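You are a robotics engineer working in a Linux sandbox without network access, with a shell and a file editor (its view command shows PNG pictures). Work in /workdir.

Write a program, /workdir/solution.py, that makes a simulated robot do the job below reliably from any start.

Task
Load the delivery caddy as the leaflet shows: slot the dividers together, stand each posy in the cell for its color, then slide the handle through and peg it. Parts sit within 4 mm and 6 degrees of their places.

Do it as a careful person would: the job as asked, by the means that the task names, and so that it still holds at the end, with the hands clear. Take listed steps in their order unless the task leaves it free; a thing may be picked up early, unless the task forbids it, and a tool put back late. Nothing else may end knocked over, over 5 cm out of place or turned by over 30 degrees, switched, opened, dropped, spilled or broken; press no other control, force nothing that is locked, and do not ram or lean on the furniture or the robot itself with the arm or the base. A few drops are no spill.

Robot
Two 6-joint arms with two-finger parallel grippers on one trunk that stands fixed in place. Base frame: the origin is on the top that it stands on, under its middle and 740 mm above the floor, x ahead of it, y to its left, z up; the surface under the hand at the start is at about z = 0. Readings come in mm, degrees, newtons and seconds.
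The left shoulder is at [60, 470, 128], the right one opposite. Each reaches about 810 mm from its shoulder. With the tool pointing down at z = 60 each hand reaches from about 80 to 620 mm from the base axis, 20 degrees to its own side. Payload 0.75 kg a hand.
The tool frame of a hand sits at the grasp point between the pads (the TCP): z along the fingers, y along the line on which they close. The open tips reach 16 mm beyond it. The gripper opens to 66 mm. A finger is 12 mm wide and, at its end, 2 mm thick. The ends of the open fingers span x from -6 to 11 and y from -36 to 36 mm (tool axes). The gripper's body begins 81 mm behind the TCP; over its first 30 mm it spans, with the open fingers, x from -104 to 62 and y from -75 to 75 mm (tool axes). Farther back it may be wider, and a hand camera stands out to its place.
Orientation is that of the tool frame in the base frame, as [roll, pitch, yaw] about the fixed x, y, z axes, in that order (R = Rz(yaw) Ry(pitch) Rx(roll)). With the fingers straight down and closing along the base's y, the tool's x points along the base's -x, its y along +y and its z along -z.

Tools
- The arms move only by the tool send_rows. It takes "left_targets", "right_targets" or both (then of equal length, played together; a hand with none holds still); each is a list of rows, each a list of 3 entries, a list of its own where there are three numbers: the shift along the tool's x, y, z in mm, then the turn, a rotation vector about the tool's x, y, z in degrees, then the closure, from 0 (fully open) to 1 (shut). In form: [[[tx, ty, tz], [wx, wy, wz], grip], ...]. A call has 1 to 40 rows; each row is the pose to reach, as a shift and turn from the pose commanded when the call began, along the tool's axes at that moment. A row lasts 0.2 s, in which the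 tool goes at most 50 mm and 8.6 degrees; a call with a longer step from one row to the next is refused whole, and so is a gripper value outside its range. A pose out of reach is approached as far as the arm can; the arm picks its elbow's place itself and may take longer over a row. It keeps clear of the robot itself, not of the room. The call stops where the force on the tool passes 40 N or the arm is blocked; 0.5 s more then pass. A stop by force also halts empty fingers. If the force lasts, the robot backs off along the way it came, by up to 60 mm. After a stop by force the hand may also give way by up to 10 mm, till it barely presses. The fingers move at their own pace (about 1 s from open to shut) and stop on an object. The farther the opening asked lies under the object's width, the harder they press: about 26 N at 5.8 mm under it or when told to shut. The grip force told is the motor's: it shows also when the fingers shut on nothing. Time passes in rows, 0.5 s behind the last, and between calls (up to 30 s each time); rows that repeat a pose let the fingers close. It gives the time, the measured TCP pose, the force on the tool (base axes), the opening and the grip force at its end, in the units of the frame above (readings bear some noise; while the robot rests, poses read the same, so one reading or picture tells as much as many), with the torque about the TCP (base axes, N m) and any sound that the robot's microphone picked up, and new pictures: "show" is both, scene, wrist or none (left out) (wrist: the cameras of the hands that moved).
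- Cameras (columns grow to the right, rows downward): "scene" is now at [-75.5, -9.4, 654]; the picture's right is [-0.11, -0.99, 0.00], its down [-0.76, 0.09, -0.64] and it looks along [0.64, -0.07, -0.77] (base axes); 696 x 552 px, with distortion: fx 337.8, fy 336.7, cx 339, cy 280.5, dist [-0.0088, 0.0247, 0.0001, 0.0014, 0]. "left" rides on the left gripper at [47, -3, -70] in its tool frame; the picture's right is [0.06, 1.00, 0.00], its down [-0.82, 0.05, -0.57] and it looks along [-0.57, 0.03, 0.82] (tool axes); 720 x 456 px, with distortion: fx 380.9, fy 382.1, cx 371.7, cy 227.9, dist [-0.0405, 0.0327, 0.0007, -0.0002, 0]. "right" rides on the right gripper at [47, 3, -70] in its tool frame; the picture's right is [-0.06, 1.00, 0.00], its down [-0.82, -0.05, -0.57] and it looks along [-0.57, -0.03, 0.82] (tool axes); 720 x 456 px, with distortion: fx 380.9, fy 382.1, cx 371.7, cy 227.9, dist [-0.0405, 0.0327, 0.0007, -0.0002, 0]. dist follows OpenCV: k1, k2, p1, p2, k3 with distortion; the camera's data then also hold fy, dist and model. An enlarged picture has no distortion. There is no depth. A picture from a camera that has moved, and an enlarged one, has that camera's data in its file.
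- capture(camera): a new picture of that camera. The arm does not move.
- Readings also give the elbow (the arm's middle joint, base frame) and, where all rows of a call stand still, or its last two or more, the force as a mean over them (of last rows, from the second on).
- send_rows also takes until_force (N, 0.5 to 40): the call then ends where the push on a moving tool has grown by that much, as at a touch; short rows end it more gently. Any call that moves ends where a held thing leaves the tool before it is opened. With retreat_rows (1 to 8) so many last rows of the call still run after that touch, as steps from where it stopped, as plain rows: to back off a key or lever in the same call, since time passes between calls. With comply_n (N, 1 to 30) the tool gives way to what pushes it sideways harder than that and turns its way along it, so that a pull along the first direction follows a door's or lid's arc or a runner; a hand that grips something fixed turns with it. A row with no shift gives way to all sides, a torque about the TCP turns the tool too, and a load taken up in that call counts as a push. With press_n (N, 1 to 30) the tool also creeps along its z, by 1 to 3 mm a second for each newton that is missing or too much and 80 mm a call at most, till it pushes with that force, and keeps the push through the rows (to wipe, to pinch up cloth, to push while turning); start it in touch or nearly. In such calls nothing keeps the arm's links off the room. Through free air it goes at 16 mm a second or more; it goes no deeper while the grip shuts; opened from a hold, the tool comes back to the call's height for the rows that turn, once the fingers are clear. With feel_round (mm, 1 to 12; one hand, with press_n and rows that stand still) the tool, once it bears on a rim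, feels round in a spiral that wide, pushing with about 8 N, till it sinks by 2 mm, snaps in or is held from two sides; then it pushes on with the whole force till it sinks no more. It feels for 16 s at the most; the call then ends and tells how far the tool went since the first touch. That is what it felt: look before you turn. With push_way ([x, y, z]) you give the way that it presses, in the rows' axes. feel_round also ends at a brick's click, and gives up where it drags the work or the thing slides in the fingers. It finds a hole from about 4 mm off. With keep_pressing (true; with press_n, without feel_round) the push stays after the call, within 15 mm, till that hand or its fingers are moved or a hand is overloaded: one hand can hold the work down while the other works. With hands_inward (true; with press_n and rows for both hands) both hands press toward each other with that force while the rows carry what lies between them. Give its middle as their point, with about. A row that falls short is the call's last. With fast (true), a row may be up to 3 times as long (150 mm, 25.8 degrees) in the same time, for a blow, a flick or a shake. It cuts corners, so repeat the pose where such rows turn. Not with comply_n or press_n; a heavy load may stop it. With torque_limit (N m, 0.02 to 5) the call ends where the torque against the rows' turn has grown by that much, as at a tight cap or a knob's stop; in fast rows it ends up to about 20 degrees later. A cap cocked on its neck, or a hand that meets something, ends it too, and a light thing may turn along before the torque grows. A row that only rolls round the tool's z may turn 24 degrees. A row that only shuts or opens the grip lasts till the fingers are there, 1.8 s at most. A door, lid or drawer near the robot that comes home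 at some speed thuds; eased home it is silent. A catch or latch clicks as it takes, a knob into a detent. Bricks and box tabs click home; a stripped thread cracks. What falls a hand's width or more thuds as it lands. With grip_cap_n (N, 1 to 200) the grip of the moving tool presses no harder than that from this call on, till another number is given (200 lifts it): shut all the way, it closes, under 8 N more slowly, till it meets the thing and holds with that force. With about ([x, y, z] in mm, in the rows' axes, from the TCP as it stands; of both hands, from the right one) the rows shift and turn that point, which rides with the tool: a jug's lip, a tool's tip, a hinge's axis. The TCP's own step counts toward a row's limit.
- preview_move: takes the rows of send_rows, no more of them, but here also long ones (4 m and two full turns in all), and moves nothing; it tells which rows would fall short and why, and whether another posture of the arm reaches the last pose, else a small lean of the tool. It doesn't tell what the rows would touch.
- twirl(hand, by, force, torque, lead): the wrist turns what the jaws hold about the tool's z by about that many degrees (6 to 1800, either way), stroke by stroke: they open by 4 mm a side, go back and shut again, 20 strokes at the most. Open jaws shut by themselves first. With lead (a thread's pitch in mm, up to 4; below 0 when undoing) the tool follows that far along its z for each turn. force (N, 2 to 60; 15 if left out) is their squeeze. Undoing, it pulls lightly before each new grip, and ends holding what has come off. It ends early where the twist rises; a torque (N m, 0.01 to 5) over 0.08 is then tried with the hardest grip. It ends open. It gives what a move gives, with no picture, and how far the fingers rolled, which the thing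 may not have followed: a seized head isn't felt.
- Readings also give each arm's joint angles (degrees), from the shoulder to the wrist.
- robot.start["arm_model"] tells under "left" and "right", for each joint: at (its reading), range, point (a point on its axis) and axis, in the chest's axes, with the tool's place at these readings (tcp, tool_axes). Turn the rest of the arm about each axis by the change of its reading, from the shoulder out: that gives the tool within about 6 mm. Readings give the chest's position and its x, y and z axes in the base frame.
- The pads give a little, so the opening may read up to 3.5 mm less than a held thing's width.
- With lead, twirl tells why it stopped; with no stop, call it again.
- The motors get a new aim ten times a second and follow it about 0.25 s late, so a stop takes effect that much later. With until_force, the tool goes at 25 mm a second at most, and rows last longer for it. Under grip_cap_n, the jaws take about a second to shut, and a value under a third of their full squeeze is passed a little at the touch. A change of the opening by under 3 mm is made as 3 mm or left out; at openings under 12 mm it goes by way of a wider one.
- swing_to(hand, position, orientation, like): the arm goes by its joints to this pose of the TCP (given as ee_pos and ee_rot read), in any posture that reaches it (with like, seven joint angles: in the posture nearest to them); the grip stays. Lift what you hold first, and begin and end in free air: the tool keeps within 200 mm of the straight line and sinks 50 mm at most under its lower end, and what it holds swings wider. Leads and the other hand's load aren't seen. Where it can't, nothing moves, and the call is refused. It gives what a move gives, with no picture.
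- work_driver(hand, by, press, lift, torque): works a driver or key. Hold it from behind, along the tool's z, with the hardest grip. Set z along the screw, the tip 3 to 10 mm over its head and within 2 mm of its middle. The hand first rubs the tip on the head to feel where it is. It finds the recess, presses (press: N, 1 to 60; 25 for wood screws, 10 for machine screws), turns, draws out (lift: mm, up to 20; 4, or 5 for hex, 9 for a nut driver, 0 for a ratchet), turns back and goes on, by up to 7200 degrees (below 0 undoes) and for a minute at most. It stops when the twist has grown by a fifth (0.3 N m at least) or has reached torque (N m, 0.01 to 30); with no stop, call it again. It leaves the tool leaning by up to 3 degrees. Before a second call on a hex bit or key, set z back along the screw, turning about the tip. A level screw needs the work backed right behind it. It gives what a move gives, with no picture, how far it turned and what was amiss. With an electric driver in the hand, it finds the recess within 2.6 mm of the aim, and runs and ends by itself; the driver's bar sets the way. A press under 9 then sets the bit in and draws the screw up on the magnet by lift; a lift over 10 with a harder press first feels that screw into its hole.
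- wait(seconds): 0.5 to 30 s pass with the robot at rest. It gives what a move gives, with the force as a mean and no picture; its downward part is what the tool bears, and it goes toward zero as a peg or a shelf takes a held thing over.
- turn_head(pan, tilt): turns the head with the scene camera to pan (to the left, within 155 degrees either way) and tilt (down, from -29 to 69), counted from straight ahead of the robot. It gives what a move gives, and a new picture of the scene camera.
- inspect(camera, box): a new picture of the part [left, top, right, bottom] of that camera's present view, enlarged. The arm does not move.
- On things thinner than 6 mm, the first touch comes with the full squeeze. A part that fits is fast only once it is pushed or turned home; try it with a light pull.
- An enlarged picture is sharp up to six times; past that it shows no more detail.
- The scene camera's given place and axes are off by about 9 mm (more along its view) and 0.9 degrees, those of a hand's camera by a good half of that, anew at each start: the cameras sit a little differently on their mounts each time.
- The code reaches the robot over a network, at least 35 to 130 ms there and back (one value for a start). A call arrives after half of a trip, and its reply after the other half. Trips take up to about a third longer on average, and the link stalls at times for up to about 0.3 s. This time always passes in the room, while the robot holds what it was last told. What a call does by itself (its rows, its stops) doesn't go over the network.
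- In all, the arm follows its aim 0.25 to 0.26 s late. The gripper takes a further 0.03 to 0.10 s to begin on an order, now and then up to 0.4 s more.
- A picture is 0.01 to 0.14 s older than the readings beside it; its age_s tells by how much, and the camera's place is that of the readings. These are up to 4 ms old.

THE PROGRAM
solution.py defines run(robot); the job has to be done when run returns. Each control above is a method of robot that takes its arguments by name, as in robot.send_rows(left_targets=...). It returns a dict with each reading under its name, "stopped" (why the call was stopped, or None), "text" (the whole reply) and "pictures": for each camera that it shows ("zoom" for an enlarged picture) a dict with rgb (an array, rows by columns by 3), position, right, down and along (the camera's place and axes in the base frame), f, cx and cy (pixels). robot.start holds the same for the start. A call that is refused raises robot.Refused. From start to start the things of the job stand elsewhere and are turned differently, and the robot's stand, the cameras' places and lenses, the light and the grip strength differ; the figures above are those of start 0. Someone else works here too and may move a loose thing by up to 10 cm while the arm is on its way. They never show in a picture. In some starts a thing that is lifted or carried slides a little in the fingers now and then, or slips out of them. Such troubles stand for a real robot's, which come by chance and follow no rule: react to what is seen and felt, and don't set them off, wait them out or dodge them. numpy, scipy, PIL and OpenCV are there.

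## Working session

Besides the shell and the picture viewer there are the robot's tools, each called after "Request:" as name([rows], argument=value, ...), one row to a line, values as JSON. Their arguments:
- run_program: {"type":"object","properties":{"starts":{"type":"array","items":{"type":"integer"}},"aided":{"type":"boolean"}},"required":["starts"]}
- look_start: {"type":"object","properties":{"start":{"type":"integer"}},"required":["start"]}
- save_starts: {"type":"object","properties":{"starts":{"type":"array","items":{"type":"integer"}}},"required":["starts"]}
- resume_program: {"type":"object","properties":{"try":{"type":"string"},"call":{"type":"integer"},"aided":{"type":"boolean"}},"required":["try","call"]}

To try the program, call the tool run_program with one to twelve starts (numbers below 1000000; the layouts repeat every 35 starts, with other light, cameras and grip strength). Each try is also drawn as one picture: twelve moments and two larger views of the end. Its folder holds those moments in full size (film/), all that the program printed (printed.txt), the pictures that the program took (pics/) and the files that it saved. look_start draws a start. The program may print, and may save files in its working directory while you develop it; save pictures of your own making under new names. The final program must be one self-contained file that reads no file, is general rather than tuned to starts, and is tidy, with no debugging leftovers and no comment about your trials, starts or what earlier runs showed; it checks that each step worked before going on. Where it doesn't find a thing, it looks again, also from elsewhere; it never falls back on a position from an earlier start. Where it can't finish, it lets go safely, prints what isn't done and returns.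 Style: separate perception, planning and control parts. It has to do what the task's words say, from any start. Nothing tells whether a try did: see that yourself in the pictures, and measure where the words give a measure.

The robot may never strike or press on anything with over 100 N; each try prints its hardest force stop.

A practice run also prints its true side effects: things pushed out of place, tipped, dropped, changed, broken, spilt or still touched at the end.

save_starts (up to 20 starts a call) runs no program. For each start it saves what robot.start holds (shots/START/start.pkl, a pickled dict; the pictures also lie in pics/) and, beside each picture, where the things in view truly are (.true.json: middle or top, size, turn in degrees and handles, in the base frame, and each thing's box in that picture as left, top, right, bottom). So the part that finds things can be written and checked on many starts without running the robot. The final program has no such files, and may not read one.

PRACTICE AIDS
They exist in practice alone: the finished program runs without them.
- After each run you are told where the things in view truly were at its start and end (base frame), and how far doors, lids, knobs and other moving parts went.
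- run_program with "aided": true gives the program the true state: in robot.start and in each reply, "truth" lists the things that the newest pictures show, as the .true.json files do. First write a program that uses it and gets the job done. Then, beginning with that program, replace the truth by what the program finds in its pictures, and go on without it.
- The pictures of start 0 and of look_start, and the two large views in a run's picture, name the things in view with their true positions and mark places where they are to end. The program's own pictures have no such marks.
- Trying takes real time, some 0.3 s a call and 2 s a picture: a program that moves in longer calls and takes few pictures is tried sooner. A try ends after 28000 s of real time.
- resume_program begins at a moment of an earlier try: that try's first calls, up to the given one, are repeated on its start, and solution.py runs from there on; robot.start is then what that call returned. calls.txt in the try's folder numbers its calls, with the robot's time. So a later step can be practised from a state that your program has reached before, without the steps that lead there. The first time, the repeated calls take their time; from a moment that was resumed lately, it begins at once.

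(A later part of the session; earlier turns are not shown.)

```bash
cd /workdir/dev/src; cat g_plan.py
```

```text
# ======================================================================================
# Planning: how each part can be held and how it goes in
# ======================================================================================
Grips = namedtuple("Grips", "poses widths prices symmetries force lift")
Stage = namedtuple("Stage", "pose look tolerance")
Offers = namedtuple("Offers", "prices postures")    # of holding a thing, for each symmetry and grip
Pick = namedtuple("Pick", "arm grip width")
Scoop = namedtuple("Scoop", "arm grip sweep upright")
Drag = namedtuple("Drag", "arm grip sweep")
Insert = namedtuple("Insert", "arm stages")
Lay = namedtuple("Lay", "arm pose")
HandOver = namedtuple("HandOver", "arm pose pick")
SCOOP_WIDTH = 16                # the room between the fingers for a leaning divider's upper edge


def grip(point, lean, overhang, roll=0.0):
    """The tool's pose in a thing's frame, the fingertips reaching past the point by the overhang."""
    return shift(point) @ turn(X * roll) @ pointing(0, lean) @ shift(-PAD_X, 0, overhang - 16)


def grips_from(entries, symmetries, force, lift):
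    """From (pose, width, price) entries; lift is how far the thing is first raised straight up."""
    return Grips(*(np.array(column) for column in zip(*entries)), symmetries, force, lift)


def divider_grips(places):
    upright = [(grip((x, 0, 34), lean, 8), 4, abs(x) / 100 + (lean / 60) ** 2)
               for x in places for lean in range(-30, 61, 15)]
    flat = [(grip((x, 0, 22), lean, 0.5, roll), DIVIDER_HEIGHT, 3 + abs(x) / 100 + abs(lean) / 20)
            for x in places for lean in (0, 20) for roll in (90, -90)]
    return grips_from(upright + flat, rotations(2, [0, 180]), 200, 50)


GRIPS = {
    "long divider": divider_grips((-84, -42, -21, 21, 42, 84)),
    "short divider": divider_grips((-36, -24, 24, 36)),
    "posy": grips_from([(grip((0, 0, 69.5), lean, 8), 28, price) for lean, price in
                        ((0, 1.0), (45, 0), (55, 0), (65, 0.1), (80, 0.3))], rotations(2, range(0, 360, 10)), 20, 50),
    "bar": grips_from([(grip((side * x, 0, 0), lean, 5), 18, (lean / 60) ** 2)
                       for x in (35, 65, 95, 125, 153) for side in (1, -1) for lean in range(-30, 46, 15)],
                      np.array([turn(180 * axis) for axis in (0 * X, X, Y, Z)]), 200, 35),
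    "peg": grips_from([(grip((0, 0, 11), side * lean, 4), 16, 0.2 * (side < 0)) for lean in range(50, 131, 10) for side in (1, -1)]
                      + [(grip((0, 0, -3), 0, 4, roll), SHANK + 20, 4) for roll in (90, -90)], rotations(2, range(0, 360, 10)), 20, 22),
    "peg block": grips_from([(turn(Z * yaw) @ grip((x, 0, 27), lean, 5), 34, 0) for yaw in (0, 180)
                             for x in (-30, 0, 30) for lean in range(-30, 61, 15)], rotations(2, [0]), 20, 35),
}


def standoff(thing, grips):
    """How far behind each grip the open hand is clear of the thing, and stops to look."""
    return np.where((thing.kind == "posy") & (grips[..., 2, 2] < -0.9), 80.0, 55.0)


def ways_in(step, bar):
    """The alternative ways to a step's seat: stages of the thing's pose in the caddy's frame. At
    some the cameras look; at those with a tolerance it hangs free and is brought that close.
    The bar's pose in that frame is given once it is threaded."""
    def stage(*offset, look=False, tolerance=None, spin=(0, 0, 0)):
        return Stage(step.seat @ shift(offset) @ turn(spin), look, tolerance)

    if step.kind == "long divider":     # lowered askew past the posts, then swung in above the ribs
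        return [[stage(0, 0, 72, spin=Z * skew), stage(0, 0, 52, spin=Z * skew * 0.7, tolerance=1.2),
                 stage(0, 0, 51, look=True, tolerance=1.4), stage(0, 0, 35), stage(0, 0, 22, look=True), stage(0, 0, -0.5)]
                for skew in (20, -20)]
    if step.kind == "short divider":    # one corner dips in and feels for its wall, then the other follows
        return [[stage(3 * s, 0, 66, spin=dip), stage(3 * s, 0, 57, spin=dip, tolerance=1.2), stage(2.5 * s, 0, 49, spin=dip),
                 stage(0.3 * s, 0, 47.5, spin=dip, tolerance=1.1), stage(-2 * s, 0, 44, spin=dip),
                 stage(-2 * s, 0, 35, spin=dip / 5), stage(0, 0, 30, look=True), stage(0, 0, 14), stage(0, 0, -0.5)]
                for s, dip in ((1, -5 * Y), (-1, 5 * Y))]
    if step.kind == "posy":
        return [[stage(0, 0, 72), stage(0, 0, 52, tolerance=1.5), stage(0, 0, 36),
                 stage(0, 0, 3.5, look=True, tolerance=1.2), stage(0, 0, -1)]]
    if step.kind == "bar":              # slid in till it balances in one post, then taken anew beyond that post and drawn on
        halves = {s: ([stage(s * 326, 0, 0), stage(s * 309, 0, 0, look=True, tolerance=1.6), stage(s * 292, 0, 0),
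                       stage(s * 280, 0, 0, look=True), stage(s * 200, 0, 0), stage(s * EYE, 0, 0, look=True, tolerance=1.5)],
                      [stage(s * 60, 0, 0, look=True, tolerance=1.6), stage(s * 47, 0, 0, look=True, tolerance=1.6),
                       stage(s * 30, 0, 0), stage(s * 18, 0, 0, look=True), stage(0, 0, 0, tolerance=1.5)]) for s in (1, -1)}
        if bar is None:
            return [first for first, _ in halves.values()]
        x = bar[0, 3]
        half = halves[np.copysign(1, x)][int(abs(x) < EYE + 20)]
        return [[stage(x, 0, 0)] + [ahead for ahead in half if abs(ahead.pose[0, 3]) <= abs(x)]]
    side, bar = np.sign(step.seat[0, 3]), HANDLE.seat if bar is None else bar
    x, y, z = bar[:3, 3] + PEG_HOLE * side * np.sign(bar[0, 0]) * bar[:3, 0] + 9 * Z - step.seat[:3, 3]
    # With its tip in the hole the peg draws the bar along, so that its head comes down clear of the post.
    return [[stage(x + side * 6, y, z + 46), stage(x, y, z + 31, tolerance=1.1), stage(x, y, z + 17),
             stage(side * 0.7, y, z + 17, look=True), stage(0, y, z)]]


def waypoints(way):
    """Poses along a way, so close together that a hand can't pass an obstacle between two."""
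    poses = [stage.pose for stage in way[:-1:2] + way[-1:]]
    return np.vstack([poses[:1]] + [between(a, b, np.linspace(0, 1, int(norm((b - a)[:3, 3]) / 25) + 2)[1:])
                                    for a, b in zip(poses, poses[1:])])


# ======================================================================================
# Planning: postures, clearance, routes and the next move
# ======================================================================================
def strain(q):
    """How awkward postures are: 0 for easy ones, infinite where the arm must not go."""
    least, low = np.array([[-70, -70, 27, -160, 12, -165], [-40, -25, 50, -100, 30, -135]])
    high, most = np.array([[110, 55, 138, 100, 100, 135], [140, 66, 162, 160, 117, 165]])
    beyond = np.maximum((low - q) / (low - least), (q - high) / (most - high)).clip(0, None)
    return np.where((beyond <= 1).all(-1), 2 * (beyond ** 2).sum(-1), np.inf)


def hand_balls(opening):
    """Centres, for each opening given, and radii of the balls that stand for a hand."""
    balls = np.vstack([FINGERS[1].balls, FINGERS[-1].balls, HAND_BODY.balls])
    sides = np.repeat([0.5, -0.5, 0], [len(FINGERS[1].balls)] * 2 + [len(HAND_BODY.balls)])
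    return balls[:, :3] + np.multiply.outer(opening, np.outer(sides, Y)), balls[:, 3]


class Planner:
    """Chooses arms, grips and routes in the scene as it was last seen."""

    DETOUR = 3.0                # the price of setting a thing down or handing it over on the way
    CRAMPED = 9.0               # the price of a grip from which on a fallen divider is first freed
    SLIP = 0.12                 # how far a carried thing may swing in the fingers, in radians
    ROOM = np.array([18.0, 20.0, 140.0])    # kept in transit from things, from clutter and from the table

    def __init__(self, rig, scene):
        self.rig, self.scene, self.random = rig, scene, np.random.default_rng(0)

    def obstacles(self, but=None):
        return self.rig.fixtures() + [thing for thing in self.scene.things if thing is not but]

    def gaps(self, arm, q, opening, obstacles, load=None):
        """Gaps of the arm at these joints to the obstacles, to unknown clutter and to the table."""
        upper, fore, tool = (arm.model.base @ link for link in arm.model.chain(q + arm.model.errors[:6]))
        centres, radii = hand_balls(opening)
        own = clearance(apply(arm.model.chain(q)[2], centres), radii, [Thing("no go", np.eye(4), shape=NO_GO)])
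        if load:
            carried = apply(arm.hold, load.shape.balls[:, :3])
            swollen = load.shape.balls[:, 3] + self.SLIP * norm(carried, axis=1)
            upper_arm = Thing("upper arm", np.eye(4), shape=UPPER_ARM_BODY)
            own = np.minimum(own, clearance(apply(inv(upper) @ tool, carried), swollen, [upper_arm]))
            centres, radii = np.vstack([centres, carried]), np.r_[radii, swollen]
        centres = np.concatenate([apply(tool, centres), apply(fore, FOREARM_BODY.balls[:, :3])], axis=-2)
        radii = np.r_[radii, FOREARM_BODY.balls[:, 3]]
        return np.stack([np.minimum(clearance(centres, radii, obstacles), own),
                         (self.scene.clutter.distance(centres) - radii).min(-1), (centres[..., 2] - radii).min(-1)], -1)

    def offers(self, arm, thing, poses, grips, widths):
        """What it costs to take the thing through the poses, the open hand coming or going at the last."""
        carried = np.array(poses) @ (GRIPS[thing.kind].symmetries[:, None] @ grips)[:, :, None]
        backed = carried[:, :, -1:] @ np.array([[shift(-f * far * Z) for f in (0, 0.33, 0.66, 1)] for far in standoff(thing, grips)])
        paths = np.concatenate([carried, backed], axis=2)
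        q, slant = arm.model.joints(paths), np.abs(paths[..., -1, 2, 1])
        prices = (strain(q) + sum(4 * np.exp(-(norm(q - stop, axis=-1) / 25) ** 2) for stop in arm.stops)).max(-1) + 8 * slant
        fit = np.isfinite(prices) & (np.ptp(q, axis=-2).max(-1) < 100) & ((paths @ [0, 0, -100, 1])[..., 2].min(-1) > 50)
        fit &= slant < 0.6 + paths[..., -1, 2, 3] / 800
        prices[~fit] = np.inf
        if fit.any():
            shut = np.broadcast_to(widths, fit.shape)[fit][:, None]
            opening = np.where(np.arange(paths.shape[2]) == len(poses) - 1, shut, open_for(shut))
            things, clutter, table = self.gaps(arm, q[fit], opening, self.obstacles(but=thing)).min(1).T
            crowding = 4 * np.exp(-things.clip(-3, None) / 3) + (10 - clutter).clip(0, None) / 8
            prices[fit] += np.where((things > -2) & (table > -1), crowding + 6 * (things < 0.5), np.inf)
        return Offers(prices, np.nan_to_num(q[:, :, 0]))

    def lift(self, thing):
        """The shift by which the thing is first raised; a threaded bar stays in its posts."""
        return shift((0 if self.scene.is_threaded(thing) else GRIPS[thing.kind].lift) * Z)

    def rest_offers(self, arm, thing, pose, grips, widths):
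        return self.offers(arm, thing, [self.lift(thing) @ pose, pose], grips, widths)

    def way_offers(self, arm, thing, ways, grips, widths):
        """The offers of all the ways, one after the other. The bar droops unless held near its middle."""
        offers = [self.offers(arm, thing, self.scene.caddy.pose @ waypoints(way), grips, widths) for way in ways]
        prices, postures = (np.vstack(column) for column in zip(*offers))
        if thing.kind == "bar":
            prices += np.abs(grips[:, 0, 3] / 65) ** 3
        return Offers(prices, postures)

    def room(self, thing, poses):
        """How far the thing would be from everything else in each of the poses."""
        centres, radii = apply(poses, thing.shape.balls[:, :3]), thing.shape.balls[:, 3]
        return np.minimum(clearance(centres, radii, self.obstacles(but=thing), 40.0),
                          (self.scene.clutter.distance(centres) - radii).min(-1))

    def free_spots(self, thing):
        """Poses in which the thing can rest on bare table: well spread between the arms, and for
        the bar also just beside where it is."""
        rest = LOOKS[thing.kind].rests[0]
        yaws = [0] if thing.kind == "posy" else range(0, 360, 45)
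        places = np.array(list(itertools.product(range(100, 480, 15), range(-240, 241, 15))))
        poses = np.array([[flat_pose(x, y, yaw) @ rest for yaw in yaws] for x, y in places])
        merit, chosen = self.room(thing, poses).max(1) - 0.1 * np.abs(places[:, 1]) - 0.05 * np.abs(places[:, 0] - 180), []
        for i in np.argsort(-merit):
            if len(chosen) < (10 if thing.kind == "posy" else 4) and all(norm(places[i] - places[j]) > 70 for j in chosen):
                chosen.append(i)
        below = flat_pose(*thing.position[:2], heading(thing.pose[:, 0]))
        beside = [below @ shift(side * y * Y) @ rest for y in (30, 45, 60) for side in (1, -1) if thing.kind == "bar"]
        spots = np.array(beside + list(np.vstack(poses[chosen])))
        return spots[self.room(thing, spots) > 12]

    def resting_place(self, arm):
        """Where the arm can set down what it holds: in its old place, or else on bare table."""
        thing = arm.held
        for spot in [thing.taken_from, *self.free_spots(thing)]:
            prices = self.rest_offers(arm, thing, spot, inv(arm.hold)[None], np.array([arm.opening])).prices
            if np.isfinite(prices).any():
                return spot @ GRIPS[thing.kind].symmetries[prices.argmin()]
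        return thing.taken_from

    def next_move(self, thing, ways, directly=True):
        """The price of bringing the thing to the end of one of the ways, and the first move of that."""
        grips, arms = GRIPS[thing.kind], list(self.rig.arms.values())
        holder = next((arm for arm in arms if arm.held is thing), None)
        if not holder and "divider" in thing.kind and footing(thing.pose)[1] > 12 and self.pick_price(thing) > self.CRAMPED:
            price, move = min([(np.inf, None), *self.scoops(thing), *self.drags(thing)], key=lambda option: option[0])
            if move:
                return price + self.CRAMPED, move
        if holder:
            poses, widths = inv(holder.hold)[None], np.array([holder.opening])
            starts = {holder: Offers(np.zeros((1, 1)), holder.q[None, None])}
        else:
            poses, widths = grips.poses, grips.widths
            starts = self.pickups(thing, thing.pose, arms)
        options = [(np.inf, None, None)]
        for arm, start in starts.items() if directly else ():
            price, (s, e, g) = cheapest_carry(start, self.way_offers(arm, thing, ways, poses, widths))
            way, symmetry = ways[e // len(grips.symmetries)], grips.symmetries[e % len(grips.symmetries)]
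            options.append((price, (s, g), Insert(arm, [stage._replace(pose=stage.pose @ symmetry) for stage in way])))
        dear = starts and min(option[0] for option in options) > min(s.prices.min() for s in starts.values()) + self.DETOUR
        if dear and not self.scene.is_threaded(thing):
            ends = {arm: self.way_offers(arm, thing, ways, grips.poses, grips.widths) for arm in arms}
< truncated lines 233-234 >
...es()):
                options += detours(thing, starts, poses, widths, ends)
        price, index, move = min(options, key=lambda option: option[0])
        if move and not holder:
            move = Pick(move.arm, grips.symmetries[index[0]] @ poses[index[1]], widths[index[1]])
        return price, move

    def pickups(self, thing, pose, arms):
        """The offers of those arms that can take the thing from a resting pose."""
        grips = GRIPS[thing.kind]
        offers = {arm: self.rest_offers(arm, thing, pose, grips.poses, grips.widths) for arm in arms}
        return {arm: Offers(o.prices + grips.prices, o.postures) for arm, o in offers.items() if np.isfinite(o.prices).any()}

    def scoops(self, divider):
        """Options of standing a leaning divider up, with one finger behind its upper edge."""
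        foot, lean = footing(divider.pose)
        angles = np.radians(np.linspace(lean, 10, 7))
        arc = DIVIDER_HEIGHT * np.c_[0 * angles, np.sin(angles), np.cos(angles) - 1] + (0, 1 - open_for(SCOOP_WIDTH) / 2, 8)
        sweep = np.array([foot @ shift(offset) for offset in [arc[0] + 4 * Y, *arc[arc[:, 1] > 0], -3 * Z]])
        places = np.arange(-0.75, 0.75, 0.015) * divider.shape.high[0]
        grips = np.array([grip((x, 0, 34), swing, 8) for x in places for swing in (-15, 0, 15)])
        symmetries, own = GRIPS[divider.kind].symmetries, inv(divider.pose)
        for arm in self.rig.arms.values() if lean < 65 else ():
            prices = self.offers(arm, divider, [self.lift(divider) @ foot, *sweep[::-1]], grips, SCOOP_WIDTH).prices
            prices += np.abs(grips[:, 0, 3]) / 100
            s, g = np.unravel_index(prices.argmin(), prices.shape)
            tools = own @ sweep @ symmetries[s] @ grips[g]
            yield prices[s, g], Scoop(arm, tools[0], tools[1:], own @ foot @ turn(lean * X) @ inv(own @ foot))

    def drags(self, divider):
        """Options of drawing a lying divider away from its neighbours, with the fingertips on its face."""
        home, (foot, lean) = divider.pose, footing(divider.pose)
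        middle = apply(home, DIVIDER_HEIGHT / 2 * Z)
        face, sinking = shift(middle + 2 * Z - foot[:3, 3]) @ foot, (foot[2, 3] - middle[2]) * Z
        lying = face @ turn((lean - 90) * X) @ inv(face) @ home
        grips = np.array([turn(yaw * Z) @ grip((0, 0, 0), swing, 0) for yaw in (0, 90) for swing in (0, 20, 40)])
        for way in circle(22, 0, 8) @ foot[:3, :3].T if lean > 50 else ():
            if self.room(divider, shift(3 * Z) @ between(home, shift(way) @ home, np.linspace(0.3, 1, 6))).min() < -1:
                continue
            divider.pose = shift(way + sinking) @ lying
            onward = min(self.pick_price(divider), 20) - self.room(divider, shift(8 * Z) @ divider.pose) / 5
            divider.pose = home
            sweep = np.array([shift(offset) @ face for offset in (0 * Z, way / 3 + sinking, way + sinking)])
            for arm in self.rig.arms.values():
                prices = self.offers(arm, divider, sweep[::-1], grips, 4).prices
                s, g = np.unravel_index(prices.argmin(), prices.shape)
                tools = inv(home) @ sweep @ GRIPS[divider.kind].symmetries[s] @ grips[g]
                yield prices[s, g] + onward, Drag(arm, tools[0], tools)

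    def busy_parts(self, thing, move):
        """The arm's parts and the thing, at each of the poses between which the move takes place."""
        model, hold = move.arm.model, move.arm.hold if move.arm.held else inv(move.grip)
        if isinstance(move, Insert):
            poses = [self.scene.caddy.pose @ move.stages[i].pose for i in (0, -1)]
        else:
            poses = [shift(z * Z) @ (move if move.arm.held else thing).pose for z in (0, 60)]
        return [part for pose in poses for part in
                [Thing(thing.kind, pose)] + model.parts(model.joints(pose @ inv(hold)), FULL_OPENING) if np.isfinite(part.pose).all()]

    def stopovers(self, thing, starts, poses, widths, ends):
        """Options of setting the thing down where it can be taken anew."""
        able = [arm for arm, end in ends.items() if np.isfinite(end.prices).any()]
        for spot in self.free_spots(thing):
            onward = min([20.0] + [cheapest_carry(again, ends[arm])[0] for arm, again in self.pickups(thing, spot, able).items()])
            for arm, start in starts.items():
                price, (s, e, g) = cheapest_carry(start, self.rest_offers(arm, thing, spot, poses, widths))
                pose = spot @ GRIPS[thing.kind].symmetries[e]
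                if thing.kind == "bar":     # held by its end, it should not go far
                    price += norm(apply(pose, thing.shape.corners) - thing.corners, axis=1).max() / 80
                yield price + onward + self.DETOUR, (s, g), Lay(arm, pose)

    def hand_overs(self, thing, starts, poses, widths, ends):
        """Options of passing the thing to the other hand, high above the table."""
        grips = GRIPS[thing.kind]
        # A hand that will have to give the thing back should leave as much of it free as it can.
        giving_back = 40 - np.abs(grips.poses @ [0, 0, -100, 1])[:, 0] / 6
        for (giver, start), yaw, roll in itertools.product(starts.items(), range(0, 180, 30), (0, 60, -60)):
            taker, station = self.rig.other(giver), flat_pose(240, 0, yaw, 260) @ turn(X * roll)
            given = self.offers(giver, thing, [station], poses, widths).prices + start.prices.min(0)
            taken = (self.offers(taker, thing, [station], grips.poses, grips.widths).prices
                     + np.minimum(ends[taker].prices.min(0), giving_back) + grips.prices)
            totals = given[:, :, None, None] + taken
            for index in np.argsort(totals, axis=None)[:min(150, np.isfinite(totals).sum())]:
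                s, g, t, h = np.unravel_index(index, totals.shape)
                first, second = grips.symmetries[s] @ poses[g], grips.symmetries[t] @ grips.poses[h]
                centres, radii = hand_balls(open_for(grips.widths[h]))
                if clearance(apply(second, centres), radii, hand_parts(first, open_for(widths[g]))) > 12:
                    pick = Pick(taker, inv(grips.symmetries[s]) @ second, grips.widths[h])
                    yield (totals[s, g, t, h] + self.DETOUR, (start.prices[:, g].argmin(), g),
                           HandOver(giver, station @ grips.symmetries[s], pick))
                    break

    def pick_price(self, thing):
        return min([np.inf] + [offers.prices.min() for offers in self.pickups(thing, thing.pose, self.rig.arms.values()).values()])

    def room_for(self, peg, block):
        """The moves, if any are needed, that shift the peg block a little so that the peg can be taken."""
        grips, home, balls = GRIPS[block.kind], block.pose, block.shape.balls
        options = [(self.pick_price(peg), ())]
        starts = self.pickups(block, home, self.rig.arms.values()) if options[0][0] > 2 * self.DETOUR else {}
        for (arm, start), offset, spin in itertools.product(starts.items(), circle(42, 0, 24), (-18, 0, 18)):
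            spot = shift(offset) @ home @ turn(Z * spin)
            if clearance(apply(spot, balls[:, :3]), balls[:, 3], self.obstacles(but=block)) > 4:
                price, (_, _, g) = cheapest_carry(start, self.rest_offers(arm, block, spot, grips.poses, grips.widths))
                block.pose = spot
                options.append((price + self.pick_price(peg) + self.DETOUR, (Pick(arm, grips.poses[g], grips.widths[g]), Lay(arm, spot))))
                block.pose = home
        return min(options, key=lambda option: option[0])[1]

    def viewpoints(self, arm, target, distances, yaws=(-180, 180), leans=(-20, 45), spins=(-150, 150)):
        """Postures, well clear of everything, in which the hand's camera sees the target past the fingers."""
        sight = unit([-0.33, 0, 0.94])
        yaw, lean, spin, distance = np.random.default_rng(0).uniform(*zip(yaws, leans, spins, distances), (1000, 4)).T
        poses = pointing(yaw, lean) @ np.array([turn(sight * angle) for angle in spin])
        poses[:, :3, 3] = target - np.einsum("nij,nj->ni", poses[:, :3, :3], arm.model.camera[:3, 3] + np.outer(distance, sight))
        q = arm.model.joints(poses)
        q = q[strain(q) < 0.5]
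        return q[(self.gaps(arm, q, FULL_OPENING, self.obstacles()) >= (25, 30, 200)).all(1)] if len(q) else q

    def lookout(self, arm, busy):
        """A posture on the arm's own side from which its camera sees the caddy, well away from
        the other arm and the busy parts."""
        target, busy = self.scene.caddy.position.round(-1) + 80 * Z, [*busy, *self.rig.other(arm).parts()]
        q = self.viewpoints(arm, target, (430, 540), np.sort(np.multiply((-45, -100), arm.model.side)), (15, 42), (0, 0))
        centres, radii = hand_balls(FULL_OPENING)
        aside = (arm.model.tool(q)[:, :3, 3] - target) * (1, arm.model.side, 1)
        q = q[np.argsort(strain(q) + norm(aside - (-150, 310, 220), axis=1) / 100)]
        return next((joints for joints in q if clearance(apply(arm.model.tool(joints), centres), radii, busy, 99.0) > 80),
                    arm.model.joints(arm.model.parked))

    def searching_postures(self):
        """Arms and postures that show the table from near by, first where the scene camera can't see it."""
        places = lattice(range(60, 661, 20), range(-480, 621, 20), [8])
        places = places[self.scene.clutter.distance(places + 120 * Z) > 0]
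        places = places[clearance(places[:, None], 0.0, self.obstacles()) > 5]
        interest = np.where(self.rig.lens("scene").shows(places, self.obstacles()), 1.0, 8.0)
        nearby = norm(places[:, None] - places, axis=2) < 150
        for _ in range(10):
            middle = np.argmax(nearby @ interest)
            options = []
            for arm in self.rig.arms.values():
                for q in self.viewpoints(arm, places[middle], (320, 430))[:12]:
                    lens = self.rig.lens(arm.hand, q)
                    options.append((lens.shows(places, self.obstacles()) & (norm(places - lens.eye, axis=1) < 480), arm, q))
            interest[nearby[middle]] *= 0.6
            if options:
                shown, arm, q = max(options, key=lambda option: interest @ option[0])
                interest[shown] *= 0.05
                yield arm, q

    def leg(self, arm, a, b):
        """Joint readings from a to b, a thing in the hand staying as high and as upright as at the ends."""
        fractions = np.linspace(0, 1, int(np.abs((b - a) * [1, 1, 1, 0.5, 0.5, 0.5]).max() / 1.2) + 3)
        q = a + np.outer(fractions, b - a)
        if arm.held and arm.held.kind != "peg":
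            poses = arm.model.tool(q)
            poses[:, 2, 3] = np.linspace(poses[0, 2, 3], poses[-1, 2, 3], len(q))
            up = (poses @ arm.hold)[:, :3, 2]
            wanted = unit(up[0] + np.outer(fractions, up[-1] - up[0]))
            swing = unit(np.cross(up, wanted)) * np.arccos((up * wanted).sum(1).clip(-1, 1))[:, None]
            poses[:, :3, :3] = Rotation.from_rotvec(swing).as_matrix() @ poses[:, :3, :3]
            q = arm.model.joints(poses)
        return q

    def route(self, arm, goal):
        """Legs from where the arm is to the goal's joint readings, by a lazily checked roadmap."""
        ends = np.array([arm.q, goal])
        if np.isnan(ends).any():
            raise Setback(f"a pose is out of the {arm.hand} arm's reach")
        obstacles = self.obstacles(but=arm.held) + self.rig.other(arm).parts()
        opening = max(arm.opening, FULL_OPENING * (1 - arm.closure))
        end_gaps, end_places = self.gaps(arm, ends, opening, obstacles, arm.held), arm.model.tool(ends)[:, :3, 3]
        steepest = max(120, ends[:, 4].max() + 1)

        def clear(q, care):
            if np.isnan(q).any() or np.abs(np.diff(q, axis=0)).max() > 12 or not 8 < q[:, 4].min() <= q[:, 4].max() < steepest:
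                return False
            away = norm(arm.model.tool(q)[:, None, :3, 3] - end_places, axis=2)[..., None]
            needed = np.minimum((end_gaps - 2 + away * [0.08, 0.1, 0.6] * care).min(1), self.ROOM * care)
            return all((self.gaps(arm, q[::n], opening, obstacles, arm.held) >= needed[::n]).all() for n in (7, 1))

        along = arm.model.tool(np.nan_to_num(self.leg(arm, *ends)))
        anchors = along[np.linspace(0, len(along) - 1, 5).astype(int)]
        anchors[:, :3, 3] = 0
        anchors = list(zip(np.linspace(*end_places, 5), anchors))
        sway = (0, 0, 30) if arm.held and arm.held.kind == "posy" else (18, 18, 25)
        for care, scattered, stride in ((1.0, 8, 1000), (1.0, 30, 60), (0.7, 50, 30), (0.4, 80, 20)):
            lifts = [shift(place + z * Z) @ pose for place, pose in anchors for z in (40, 80, 130, 190)]
            lifts += [shift(place) @ pose @ shift(-70 * Z) for place, pose in anchors]
            lifts += [shift(place + self.random.uniform((-150, -120, 20), (80, 120, 270))) @ turn(self.random.normal(0, sway)) @ pose
                      for place, pose in anchors * scattered]
            nodes = arm.model.joints(np.array(lifts))
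            nodes = nodes[np.isfinite(strain(nodes))]
            nodes = np.vstack([ends] + [q for q in nodes if clear(np.array([q, q]), care)])
            lengths = norm((nodes[:, None] - nodes) * [1, 1, 1, 0.5, 0.5, 0.4], axis=2)
            lengths, legs = 12 + lengths + lengths ** 2 / stride, {}
            for _ in range(100 + 5 * scattered):
                reached, before = dijkstra(lengths, indices=0, return_predecessors=True)
                if np.isinf(reached[1]):
                    break
                hops, node = [], 1
                while node:
                    hops, node = [(before[node], node)] + hops, before[node]
                for i, j in [hop for hop in hops if hop not in legs]:
                    legs[i, j] = self.leg(arm, nodes[i], nodes[j])
                    if not clear(legs[i, j], care):
                        lengths[i, j] = lengths[j, i] = np.inf
                        break
                else:
                    return [legs[hop] for hop in hops]
        raise Setback(f"there is no clear route for the {arm.hand} arm")


def open_for(width):
    """The opening with which the fingers come to a grip of that width, and leave it."""
    return np.interp(width, (4, 16, 18, 28, 46), (21, 29, 35, 51, 62))


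def cheapest_carry(start, end):
    """The least price of carrying a thing from one set of offers to another, much turning being
    dear; and the index of its start, of its end and of its grip."""
    def windings(q):
        return np.stack([q[..., 5] + 0.8 * q[..., 3] - q[..., 0], 0.8 * q[..., 3]], -1) / 160

    prices = start.prices[:, None] + end.prices + ((windings(start.postures)[:, None] - windings(end.postures)) ** 2).sum(-1)
    return prices.min(), np.unravel_index(prices.argmin(), prices.shape)
```

```bash
cd /workdir/dev/src; cat i_job.py
```

```text
# ======================================================================================
# The job
# ======================================================================================
class Jammed(Setback):
    """A thing does not go on into its seat."""


class Job:
    """Works through the steps, checking each, and looks again when one goes wrong."""

    SETBACKS = 7                # borne in one step before giving up
    SIGHTINGS = 7               # of the caddy, to calibrate an arm

    def __init__(self, robot):
        self.rig = Rig(robot)
        self.arms = list(self.rig.arms.values())
        self.scene = Scene(self.rig)
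        self.planner = Planner(self.rig, self.scene)
        self.placed = {}        # the thing of each step that is done, by the step's name
        self.block_shifted = False

    # Getting about and looking round

    def travel(self, arm, goal):
        if norm(arm.q - goal) < 2 and norm(arm.pose[:3, 3] - arm.model.tool(goal)[:3, 3]) < 6:
            return
        if self.scene.is_threaded(arm.held):
            self.release(arm)
        if not arm.in_step:
            arm.resynchronise()
        arm.travel(self.planner.route(arm, goal))

    def stand_by(self, arm, busy=()):
        """Takes the arm to its own side, from where its camera watches the caddy."""
        self.travel(arm, self.planner.lookout(arm, busy))

    def park(self):
        for arm in sorted(self.arms, key=lambda a: -a.model.side * a.pose[1, 3]):
            above = arm.model.joints(np.array([shift(z * Z) @ arm.pose for z in (120, 80, 40)]))
            for q in above[np.isfinite(strain(above)) & (arm.pose[2, 3] < 170)][:1]:
                self.travel(arm, q)
            self.travel(arm, arm.model.joints(arm.model.parked))

    def first_look(self):
        self.park()
        for pan, tilt in ((0, 56), (0, 48), (20, 56), (-20, 56)):
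            self.rig.aim_head(pan, tilt)
            with suppress(Astray):
                return self.scene.survey()
        raise Astray("the caddy is not in sight")

    def look_for(self, wanted):
        """Looks at the whole table, then from near by with the hands' cameras, till the test is met."""
        self.park()
        self.scene.survey()
        if wanted():
            return
        for arm, q in self.planner.searching_postures():
            other = self.rig.other(arm)
            self.travel(other, other.model.joints(other.model.parked))
            self.travel(arm, q)
            self.scene.seek([Search(self.rig.look(arm.hand))])
            if wanted():
                return
        raise Astray("a part is nowhere to be seen")

    def calibrate(self, arm):
        """Looks at the caddy from the postures that tell most about the arm's errors."""
        calibration, caddy = Calibration(arm.model), self.scene.caddy
        postures = self.planner.viewpoints(arm, caddy.position + 50 * Z, (240, 400))
        for _ in range(min(2 * self.SIGHTINGS, len(postures))):
            doubts = calibration.doubt(postures)
            best = np.argmax(np.log1p((doubts / calibration.MODEL_NOISE) ** 2).sum(1) - norm(postures - arm.q, axis=1) / 400)
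            self.travel(arm, postures[best])
            arm.rest()
            view = self.rig.look(arm.hand)
            spread = np.clip(1.5 * doubts[best], (2, 2, 2, 0.6, 0.6, 0.6), (14, 14, 14, 3.5, 3.5, 3.5))
            fit = camera_from_caddy(view, caddy, spread, self.scene.others(caddy))
            if fit.good(0.7, 250):
                calibration.add(view, fit)
            if len(calibration.sightings) == self.SIGHTINGS:
                break
            postures = np.delete(postures, best, axis=0)
        self.stand_by(arm)
        if self.scene.check_caddy() > 1.5:
            raise Astray("the caddy has been moved")
        if len(calibration.sightings) < self.SIGHTINGS or np.median(norm(calibration.misfits(), axis=1)) > 4:
            raise Astray(f"the {arm.hand} hand's camera does not find the caddy")

    # Handling a thing

    def approach(self, thing, arm, grip, width):
        """Brings the open hand up to a grip, measuring the thing anew on the way."""
        arm.open_on_the_way(open_for(width))
        arm.standoff = standoff(thing, grip)
        self.travel(arm, arm.model.joints(thing.pose @ grip @ shift(-arm.standoff * Z)))
        self.scene.check_before_grasp(arm, thing)
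        self.scene.glance()
        arm.glide(thing.pose @ grip @ shift((22 - arm.standoff) * Z))

    def grasp(self, thing, arm, grip, width):
        try:
            arm.settle(thing.pose @ grip, 1.2, [(PAD_X, 0, 9)], tries=5)
            arm.set_opening(0, grip_cap_n=GRIPS[thing.kind].force)
            if not max(1.2, width - 4.5) < arm.opening < width + 6:
                self.scene.forget(thing)
                raise Astray(f"the fingers missed the {thing}")
        except Setback:
            self.release(arm)
            raise
        hold = inv(arm.pose) @ thing.pose
        arm.held, arm.hold = thing, shift(-apply(hold @ grip, (PAD_X, 0, 9))[1] * Y) @ hold

    def pick(self, thing, arm, grip, width):
        self.approach(thing, arm, grip, width)
        self.grasp(thing, arm, grip, width)
        thing.taken_from, thing.carrier = thing.pose, None
        arm.glide(self.planner.lift(thing) @ arm.pose)

    def scoop(self, divider, arm, grip, sweep, upright):
        """Stands a leaning divider up on its lower edge and picks it up."""
        self.approach(divider, arm, grip, SCOOP_WIDTH)
        arm.settle(shift(18 * Z) @ divider.pose @ grip, 1.0, [(PAD_X, 0, 9)], tries=5)
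        for tool in [grip, *sweep[:-1]]:
            arm.glide(divider.pose @ tool, step=5, learn=False)
        divider.pose = divider.pose @ upright
        self.grasp(divider, arm, inv(upright) @ sweep[-1], 4)
        arm.glide(self.planner.lift(divider) @ arm.pose)

    def drag(self, divider, arm, grip, sweep):
        """Presses the fingertips lightly on a lying divider, draws it along, and looks where it has got to."""
        self.approach(divider, arm, grip, 4)
        arm.settle(shift(6 * Z) @ divider.pose @ grip, 1.2, [(PAD_X, 0, 9)], tries=5)
        tools = shift(-4 * Z) @ divider.pose @ sweep
        self.scene.forget(divider)
        for tool in tools:
            arm.glide(tool, step=4, learn=False)
        self.release(arm)
        self.recover(thoroughly=False)

    def release(self, arm):
        arm.held = None
        arm.set_opening(max(open_for(arm.opening + 1) * (arm.closure == 1), arm.opening))
        arm.glide(arm.pose @ shift(-arm.standoff * Z))

    def lay(self, arm, pose):
        self.travel(arm, arm.model.joints(shift(35 * Z) @ pose @ inv(arm.hold)))
        with suppress(Unseen):
            self.scene.check_in_hand(arm)
        arm.glide(shift(8 * Z) @ pose @ inv(arm.hold))
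        arm.glide(shift(-0.5 * Z) @ pose @ inv(arm.hold), step=4, learn=False)
        self.release(arm)

    def hand_over(self, arm, pose, pick):
        self.travel(arm, arm.model.joints(pose @ inv(arm.hold)))
        self.scene.check_in_hand(arm)
        self.approach(arm.held, *pick)
        self.grasp(arm.held, *pick)
        self.release(arm)

    def aim(self, arm, stage):
        return self.scene.caddy.pose @ stage.pose @ inv(arm.hold)

    def advance(self, arm, stage, way):
        """Takes the held thing to a stage of its way in, and makes sure that it has got there."""
        def lag():
            return (self.aim(arm, stage) - arm.pose)[:3, 3] @ way

        caddy_before = self.scene.caddy.position
        arm.glide(self.aim(arm, stage), step=8, learn=bool(stage.tolerance))
        for radius in (2.0, 3.5):
            if lag() > 4.5:
                arm.wiggle(self.aim(arm, stage), way, radius)
        if stage.look and lag() <= 4.5:
            self.scene.check_in_hand(arm)
            if norm(self.scene.caddy.position - caddy_before) > 9 or lag() > 8:
                raise Jammed(f"the {arm.held} pushes against the caddy")
            if not stage.tolerance:
                arm.glide(self.aim(arm, stage), learn=False)
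        elif lag() > 4.5:
            raise Jammed(f"the {arm.held} does not go in")
        if stage.tolerance:
            arm.settle(self.aim(arm, stage), stage.tolerance, apply(arm.hold, arm.held.shape.corners), tries=7)

    def insert(self, step, arm, stages):
        thing, planned = arm.held, self.aim(arm, stages[0])
        if not self.scene.is_threaded(thing):
            self.travel(arm, arm.model.joints(planned))
        self.scene.check_in_hand(arm)
        if norm(twist_of(inv(planned) @ self.aim(arm, stages[0]))) > 8:
            return      # it has slid in the fingers, so the way in is planned anew
        arm.glide(self.aim(arm, stages[0]))
        way = self.scene.caddy.pose[:3, :3] @ unit((stages[-1].pose - stages[0].pose)[:3, 3])
        passed = []
        try:
            for stage in stages[1:]:
                passed.append(arm.pose)
                self.advance(arm, stage, way)
        except Setback:
            if arm.held:
                for pose in passed[::-1]:
                    arm.glide(pose, learn=False)
                raise
            # It has slipped out on its way in: the bar stays where it is, the others drop into their seats.
            thing.pose = (arm.pose if step is HANDLE else self.aim(arm, stages[-1])) @ arm.hold
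        self.release(arm)
        if step is HANDLE and norm(thing.position - (self.scene.caddy.pose @ step.seat)[:3, 3]) > 10:
            return self.scene.check_balance()
        thing.carrier, thing.seat, self.placed[step.name] = self.scene.caddy, stages[-1].pose, thing
        self.review([other for other in STEPS if other is step or (step.kind == "peg" and other is HANDLE)])

    # The steps

    def review(self, steps):
        """Measures the things of these steps; a step whose thing is out of place is undone."""
        steps = [step for step in steps if step.name in self.placed]
        views = self.scene.caddy_views([self.placed[step.name] for step in steps])
        amiss = [step.name for step in steps if not self.scene.check_seat(views, self.placed[step.name], step)]
        self.placed = {name: thing for name, thing in self.placed.items() if name not in amiss}
        if amiss:
            raise Setback(f"{amiss[0]} is not in its place")

    def make_move(self, step, things, directly=True):
        """Makes the best next move that brings one of the things nearer to the step's seat."""
        ways = ways_in(step, self.scene.threaded_bar())
        plans = [(*self.planner.next_move(thing, ways, directly), thing) for thing in things]
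        _, move, thing = min(plans, key=lambda plan: plan[0])
        if move is None:
            self.put_back()
            raise Setback(f"no way was found to bring the {thing} to its place")
        self.carry_out(step, thing, move)

    def carry_out(self, step, thing, move):
        self.stand_by(self.rig.other(move.arm), self.planner.busy_parts(thing, move))
        if isinstance(move, Pick):
            self.pick(thing, *move)
        elif isinstance(move, Scoop):
            self.scoop(thing, *move)
        elif isinstance(move, Drag):
            self.drag(thing, *move)
        elif isinstance(move, Lay):
            self.lay(*move)
        elif isinstance(move, HandOver):
            self.hand_over(*move)
        else:
            self.insert(step, *move)

    def spare(self, step, how_many=1):
        """The things that could serve for the step, looked for if need be."""
        def enough():
            return self.scene.caddy.pose is not None and len(self.scene.spare(step)) >= how_many

        if not enough():
            self.look_for(enough)
        return self.scene.spare(step)

    def candidates(self, step):
        """The things to choose from for the step. One that is lodged above the table has to go first."""
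        spare = self.spare(step)
        lodged = [t for t in spare if t.taken_from is not None and t.corners[:, 2].min() > 5]
        seat = (self.scene.caddy.pose @ step.seat)[:3, 3]
        return sorted(lodged, key=lambda t: norm(t.position - seat))[:1] or spare

    def make_room(self):
        """Shifts the peg block, once at most, if it keeps the fingers from a peg."""
        block = self.scene.peg_block
        for peg in self.scene.spare(STEPS[-1]):
            if block.pose is not None and not self.block_shifted and not self.rig.held():
                for move in self.planner.room_for(peg, block):
                    self.block_shifted = isinstance(move, Lay)
                    self.carry_out(None, block, move)

    def free_pegs(self):
        """Lays aside pegs that the handle's ends would put out of the hands' reach."""
        pegs = self.spare(STEPS[-1], sum(step.kind == "peg" for step in self.undone()))
        ends = apply(self.scene.caddy.pose, [BAR_HALF * X, -BAR_HALF * X])
        for peg in sorted(pegs, key=lambda peg: peg not in self.rig.held()):
            if not self.rig.held() and norm(ends - peg.position, axis=1).min() < 100:
                self.make_move(STEPS[-1], [peg], directly=False)
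            if peg in self.rig.held():
                self.make_move(STEPS[-1], [peg], directly=False)

    def place(self, step):
        if self.scene.peg_block in self.rig.held():
            self.put_back()
        if step.kind in ("bar", "peg"):
            self.make_room()
        if step is HANDLE:
            self.free_pegs()
        for _ in range(10):
            self.make_move(step, self.rig.held() or self.candidates(step))
            if step.name in self.placed:
                return
        raise Setback(f"{step.name} gets no nearer to its place")

    def put_back(self):
        for arm in self.arms:
            if self.scene.is_threaded(arm.held):
                self.release(arm)
            elif arm.held:
                self.lay(arm, self.planner.resting_place(arm))

    def recover(self, thoroughly):
        """Frees a hand that has lost its thing, and brings the picture of the scene up to date."""
        for arm in self.arms:
            if (arm.closure == 1 and not arm.held) or self.scene.is_threaded(arm.held):
                self.release(arm)
        self.scene.update([self.rig.look(hand) for hand in HANDS] + [self.rig.panorama()])
        if thoroughly or self.scene.lost():
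            self.look_for(lambda: self.scene.caddy.pose is not None)

    def persist(self, action, *arguments):
        """Tries the action till it works, looking round after each setback; after three, with a fresh grip."""
        for attempt in range(self.SETBACKS):
            try:
                if attempt:
                    self.recover(thoroughly=attempt % 2 == 0)
                if attempt == 3:
                    self.put_back()
                return action(*arguments)
            except Setback as setback:
                print(f"Setback: {setback}.")
        raise Setback("too many setbacks")

    def undone(self):
        return [step for step in STEPS if step.name not in self.placed]

    def next_step(self):
        """Does the first step that is not done, and after the last of a kind checks all of that kind."""
        for step in self.undone()[:1]:
            self.place(step)
            if step.kind in ("posy", "peg") and all(other.kind != step.kind for other in self.undone()):
                for arm in self.arms:
                    self.stand_by(arm)
                self.review([other for other in STEPS if other.kind == step.kind])

    def work(self):
        self.first_look()
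        for arm in self.arms:
            self.persist(self.calibrate, arm)
        for _ in range(2 * len(STEPS)):
            self.persist(self.next_step)


def run(robot):
    job = Job(robot)
    try:
        job.work()
    except Setback as setback:
        print(f"Giving up: {setback}.")
        with suppress(Setback):
            job.put_back()
    with suppress(Setback):
        job.park()
    print("Not done: " + ", ".join(step.name for step in job.undone()) if job.undone() else "The caddy is loaded.")
```

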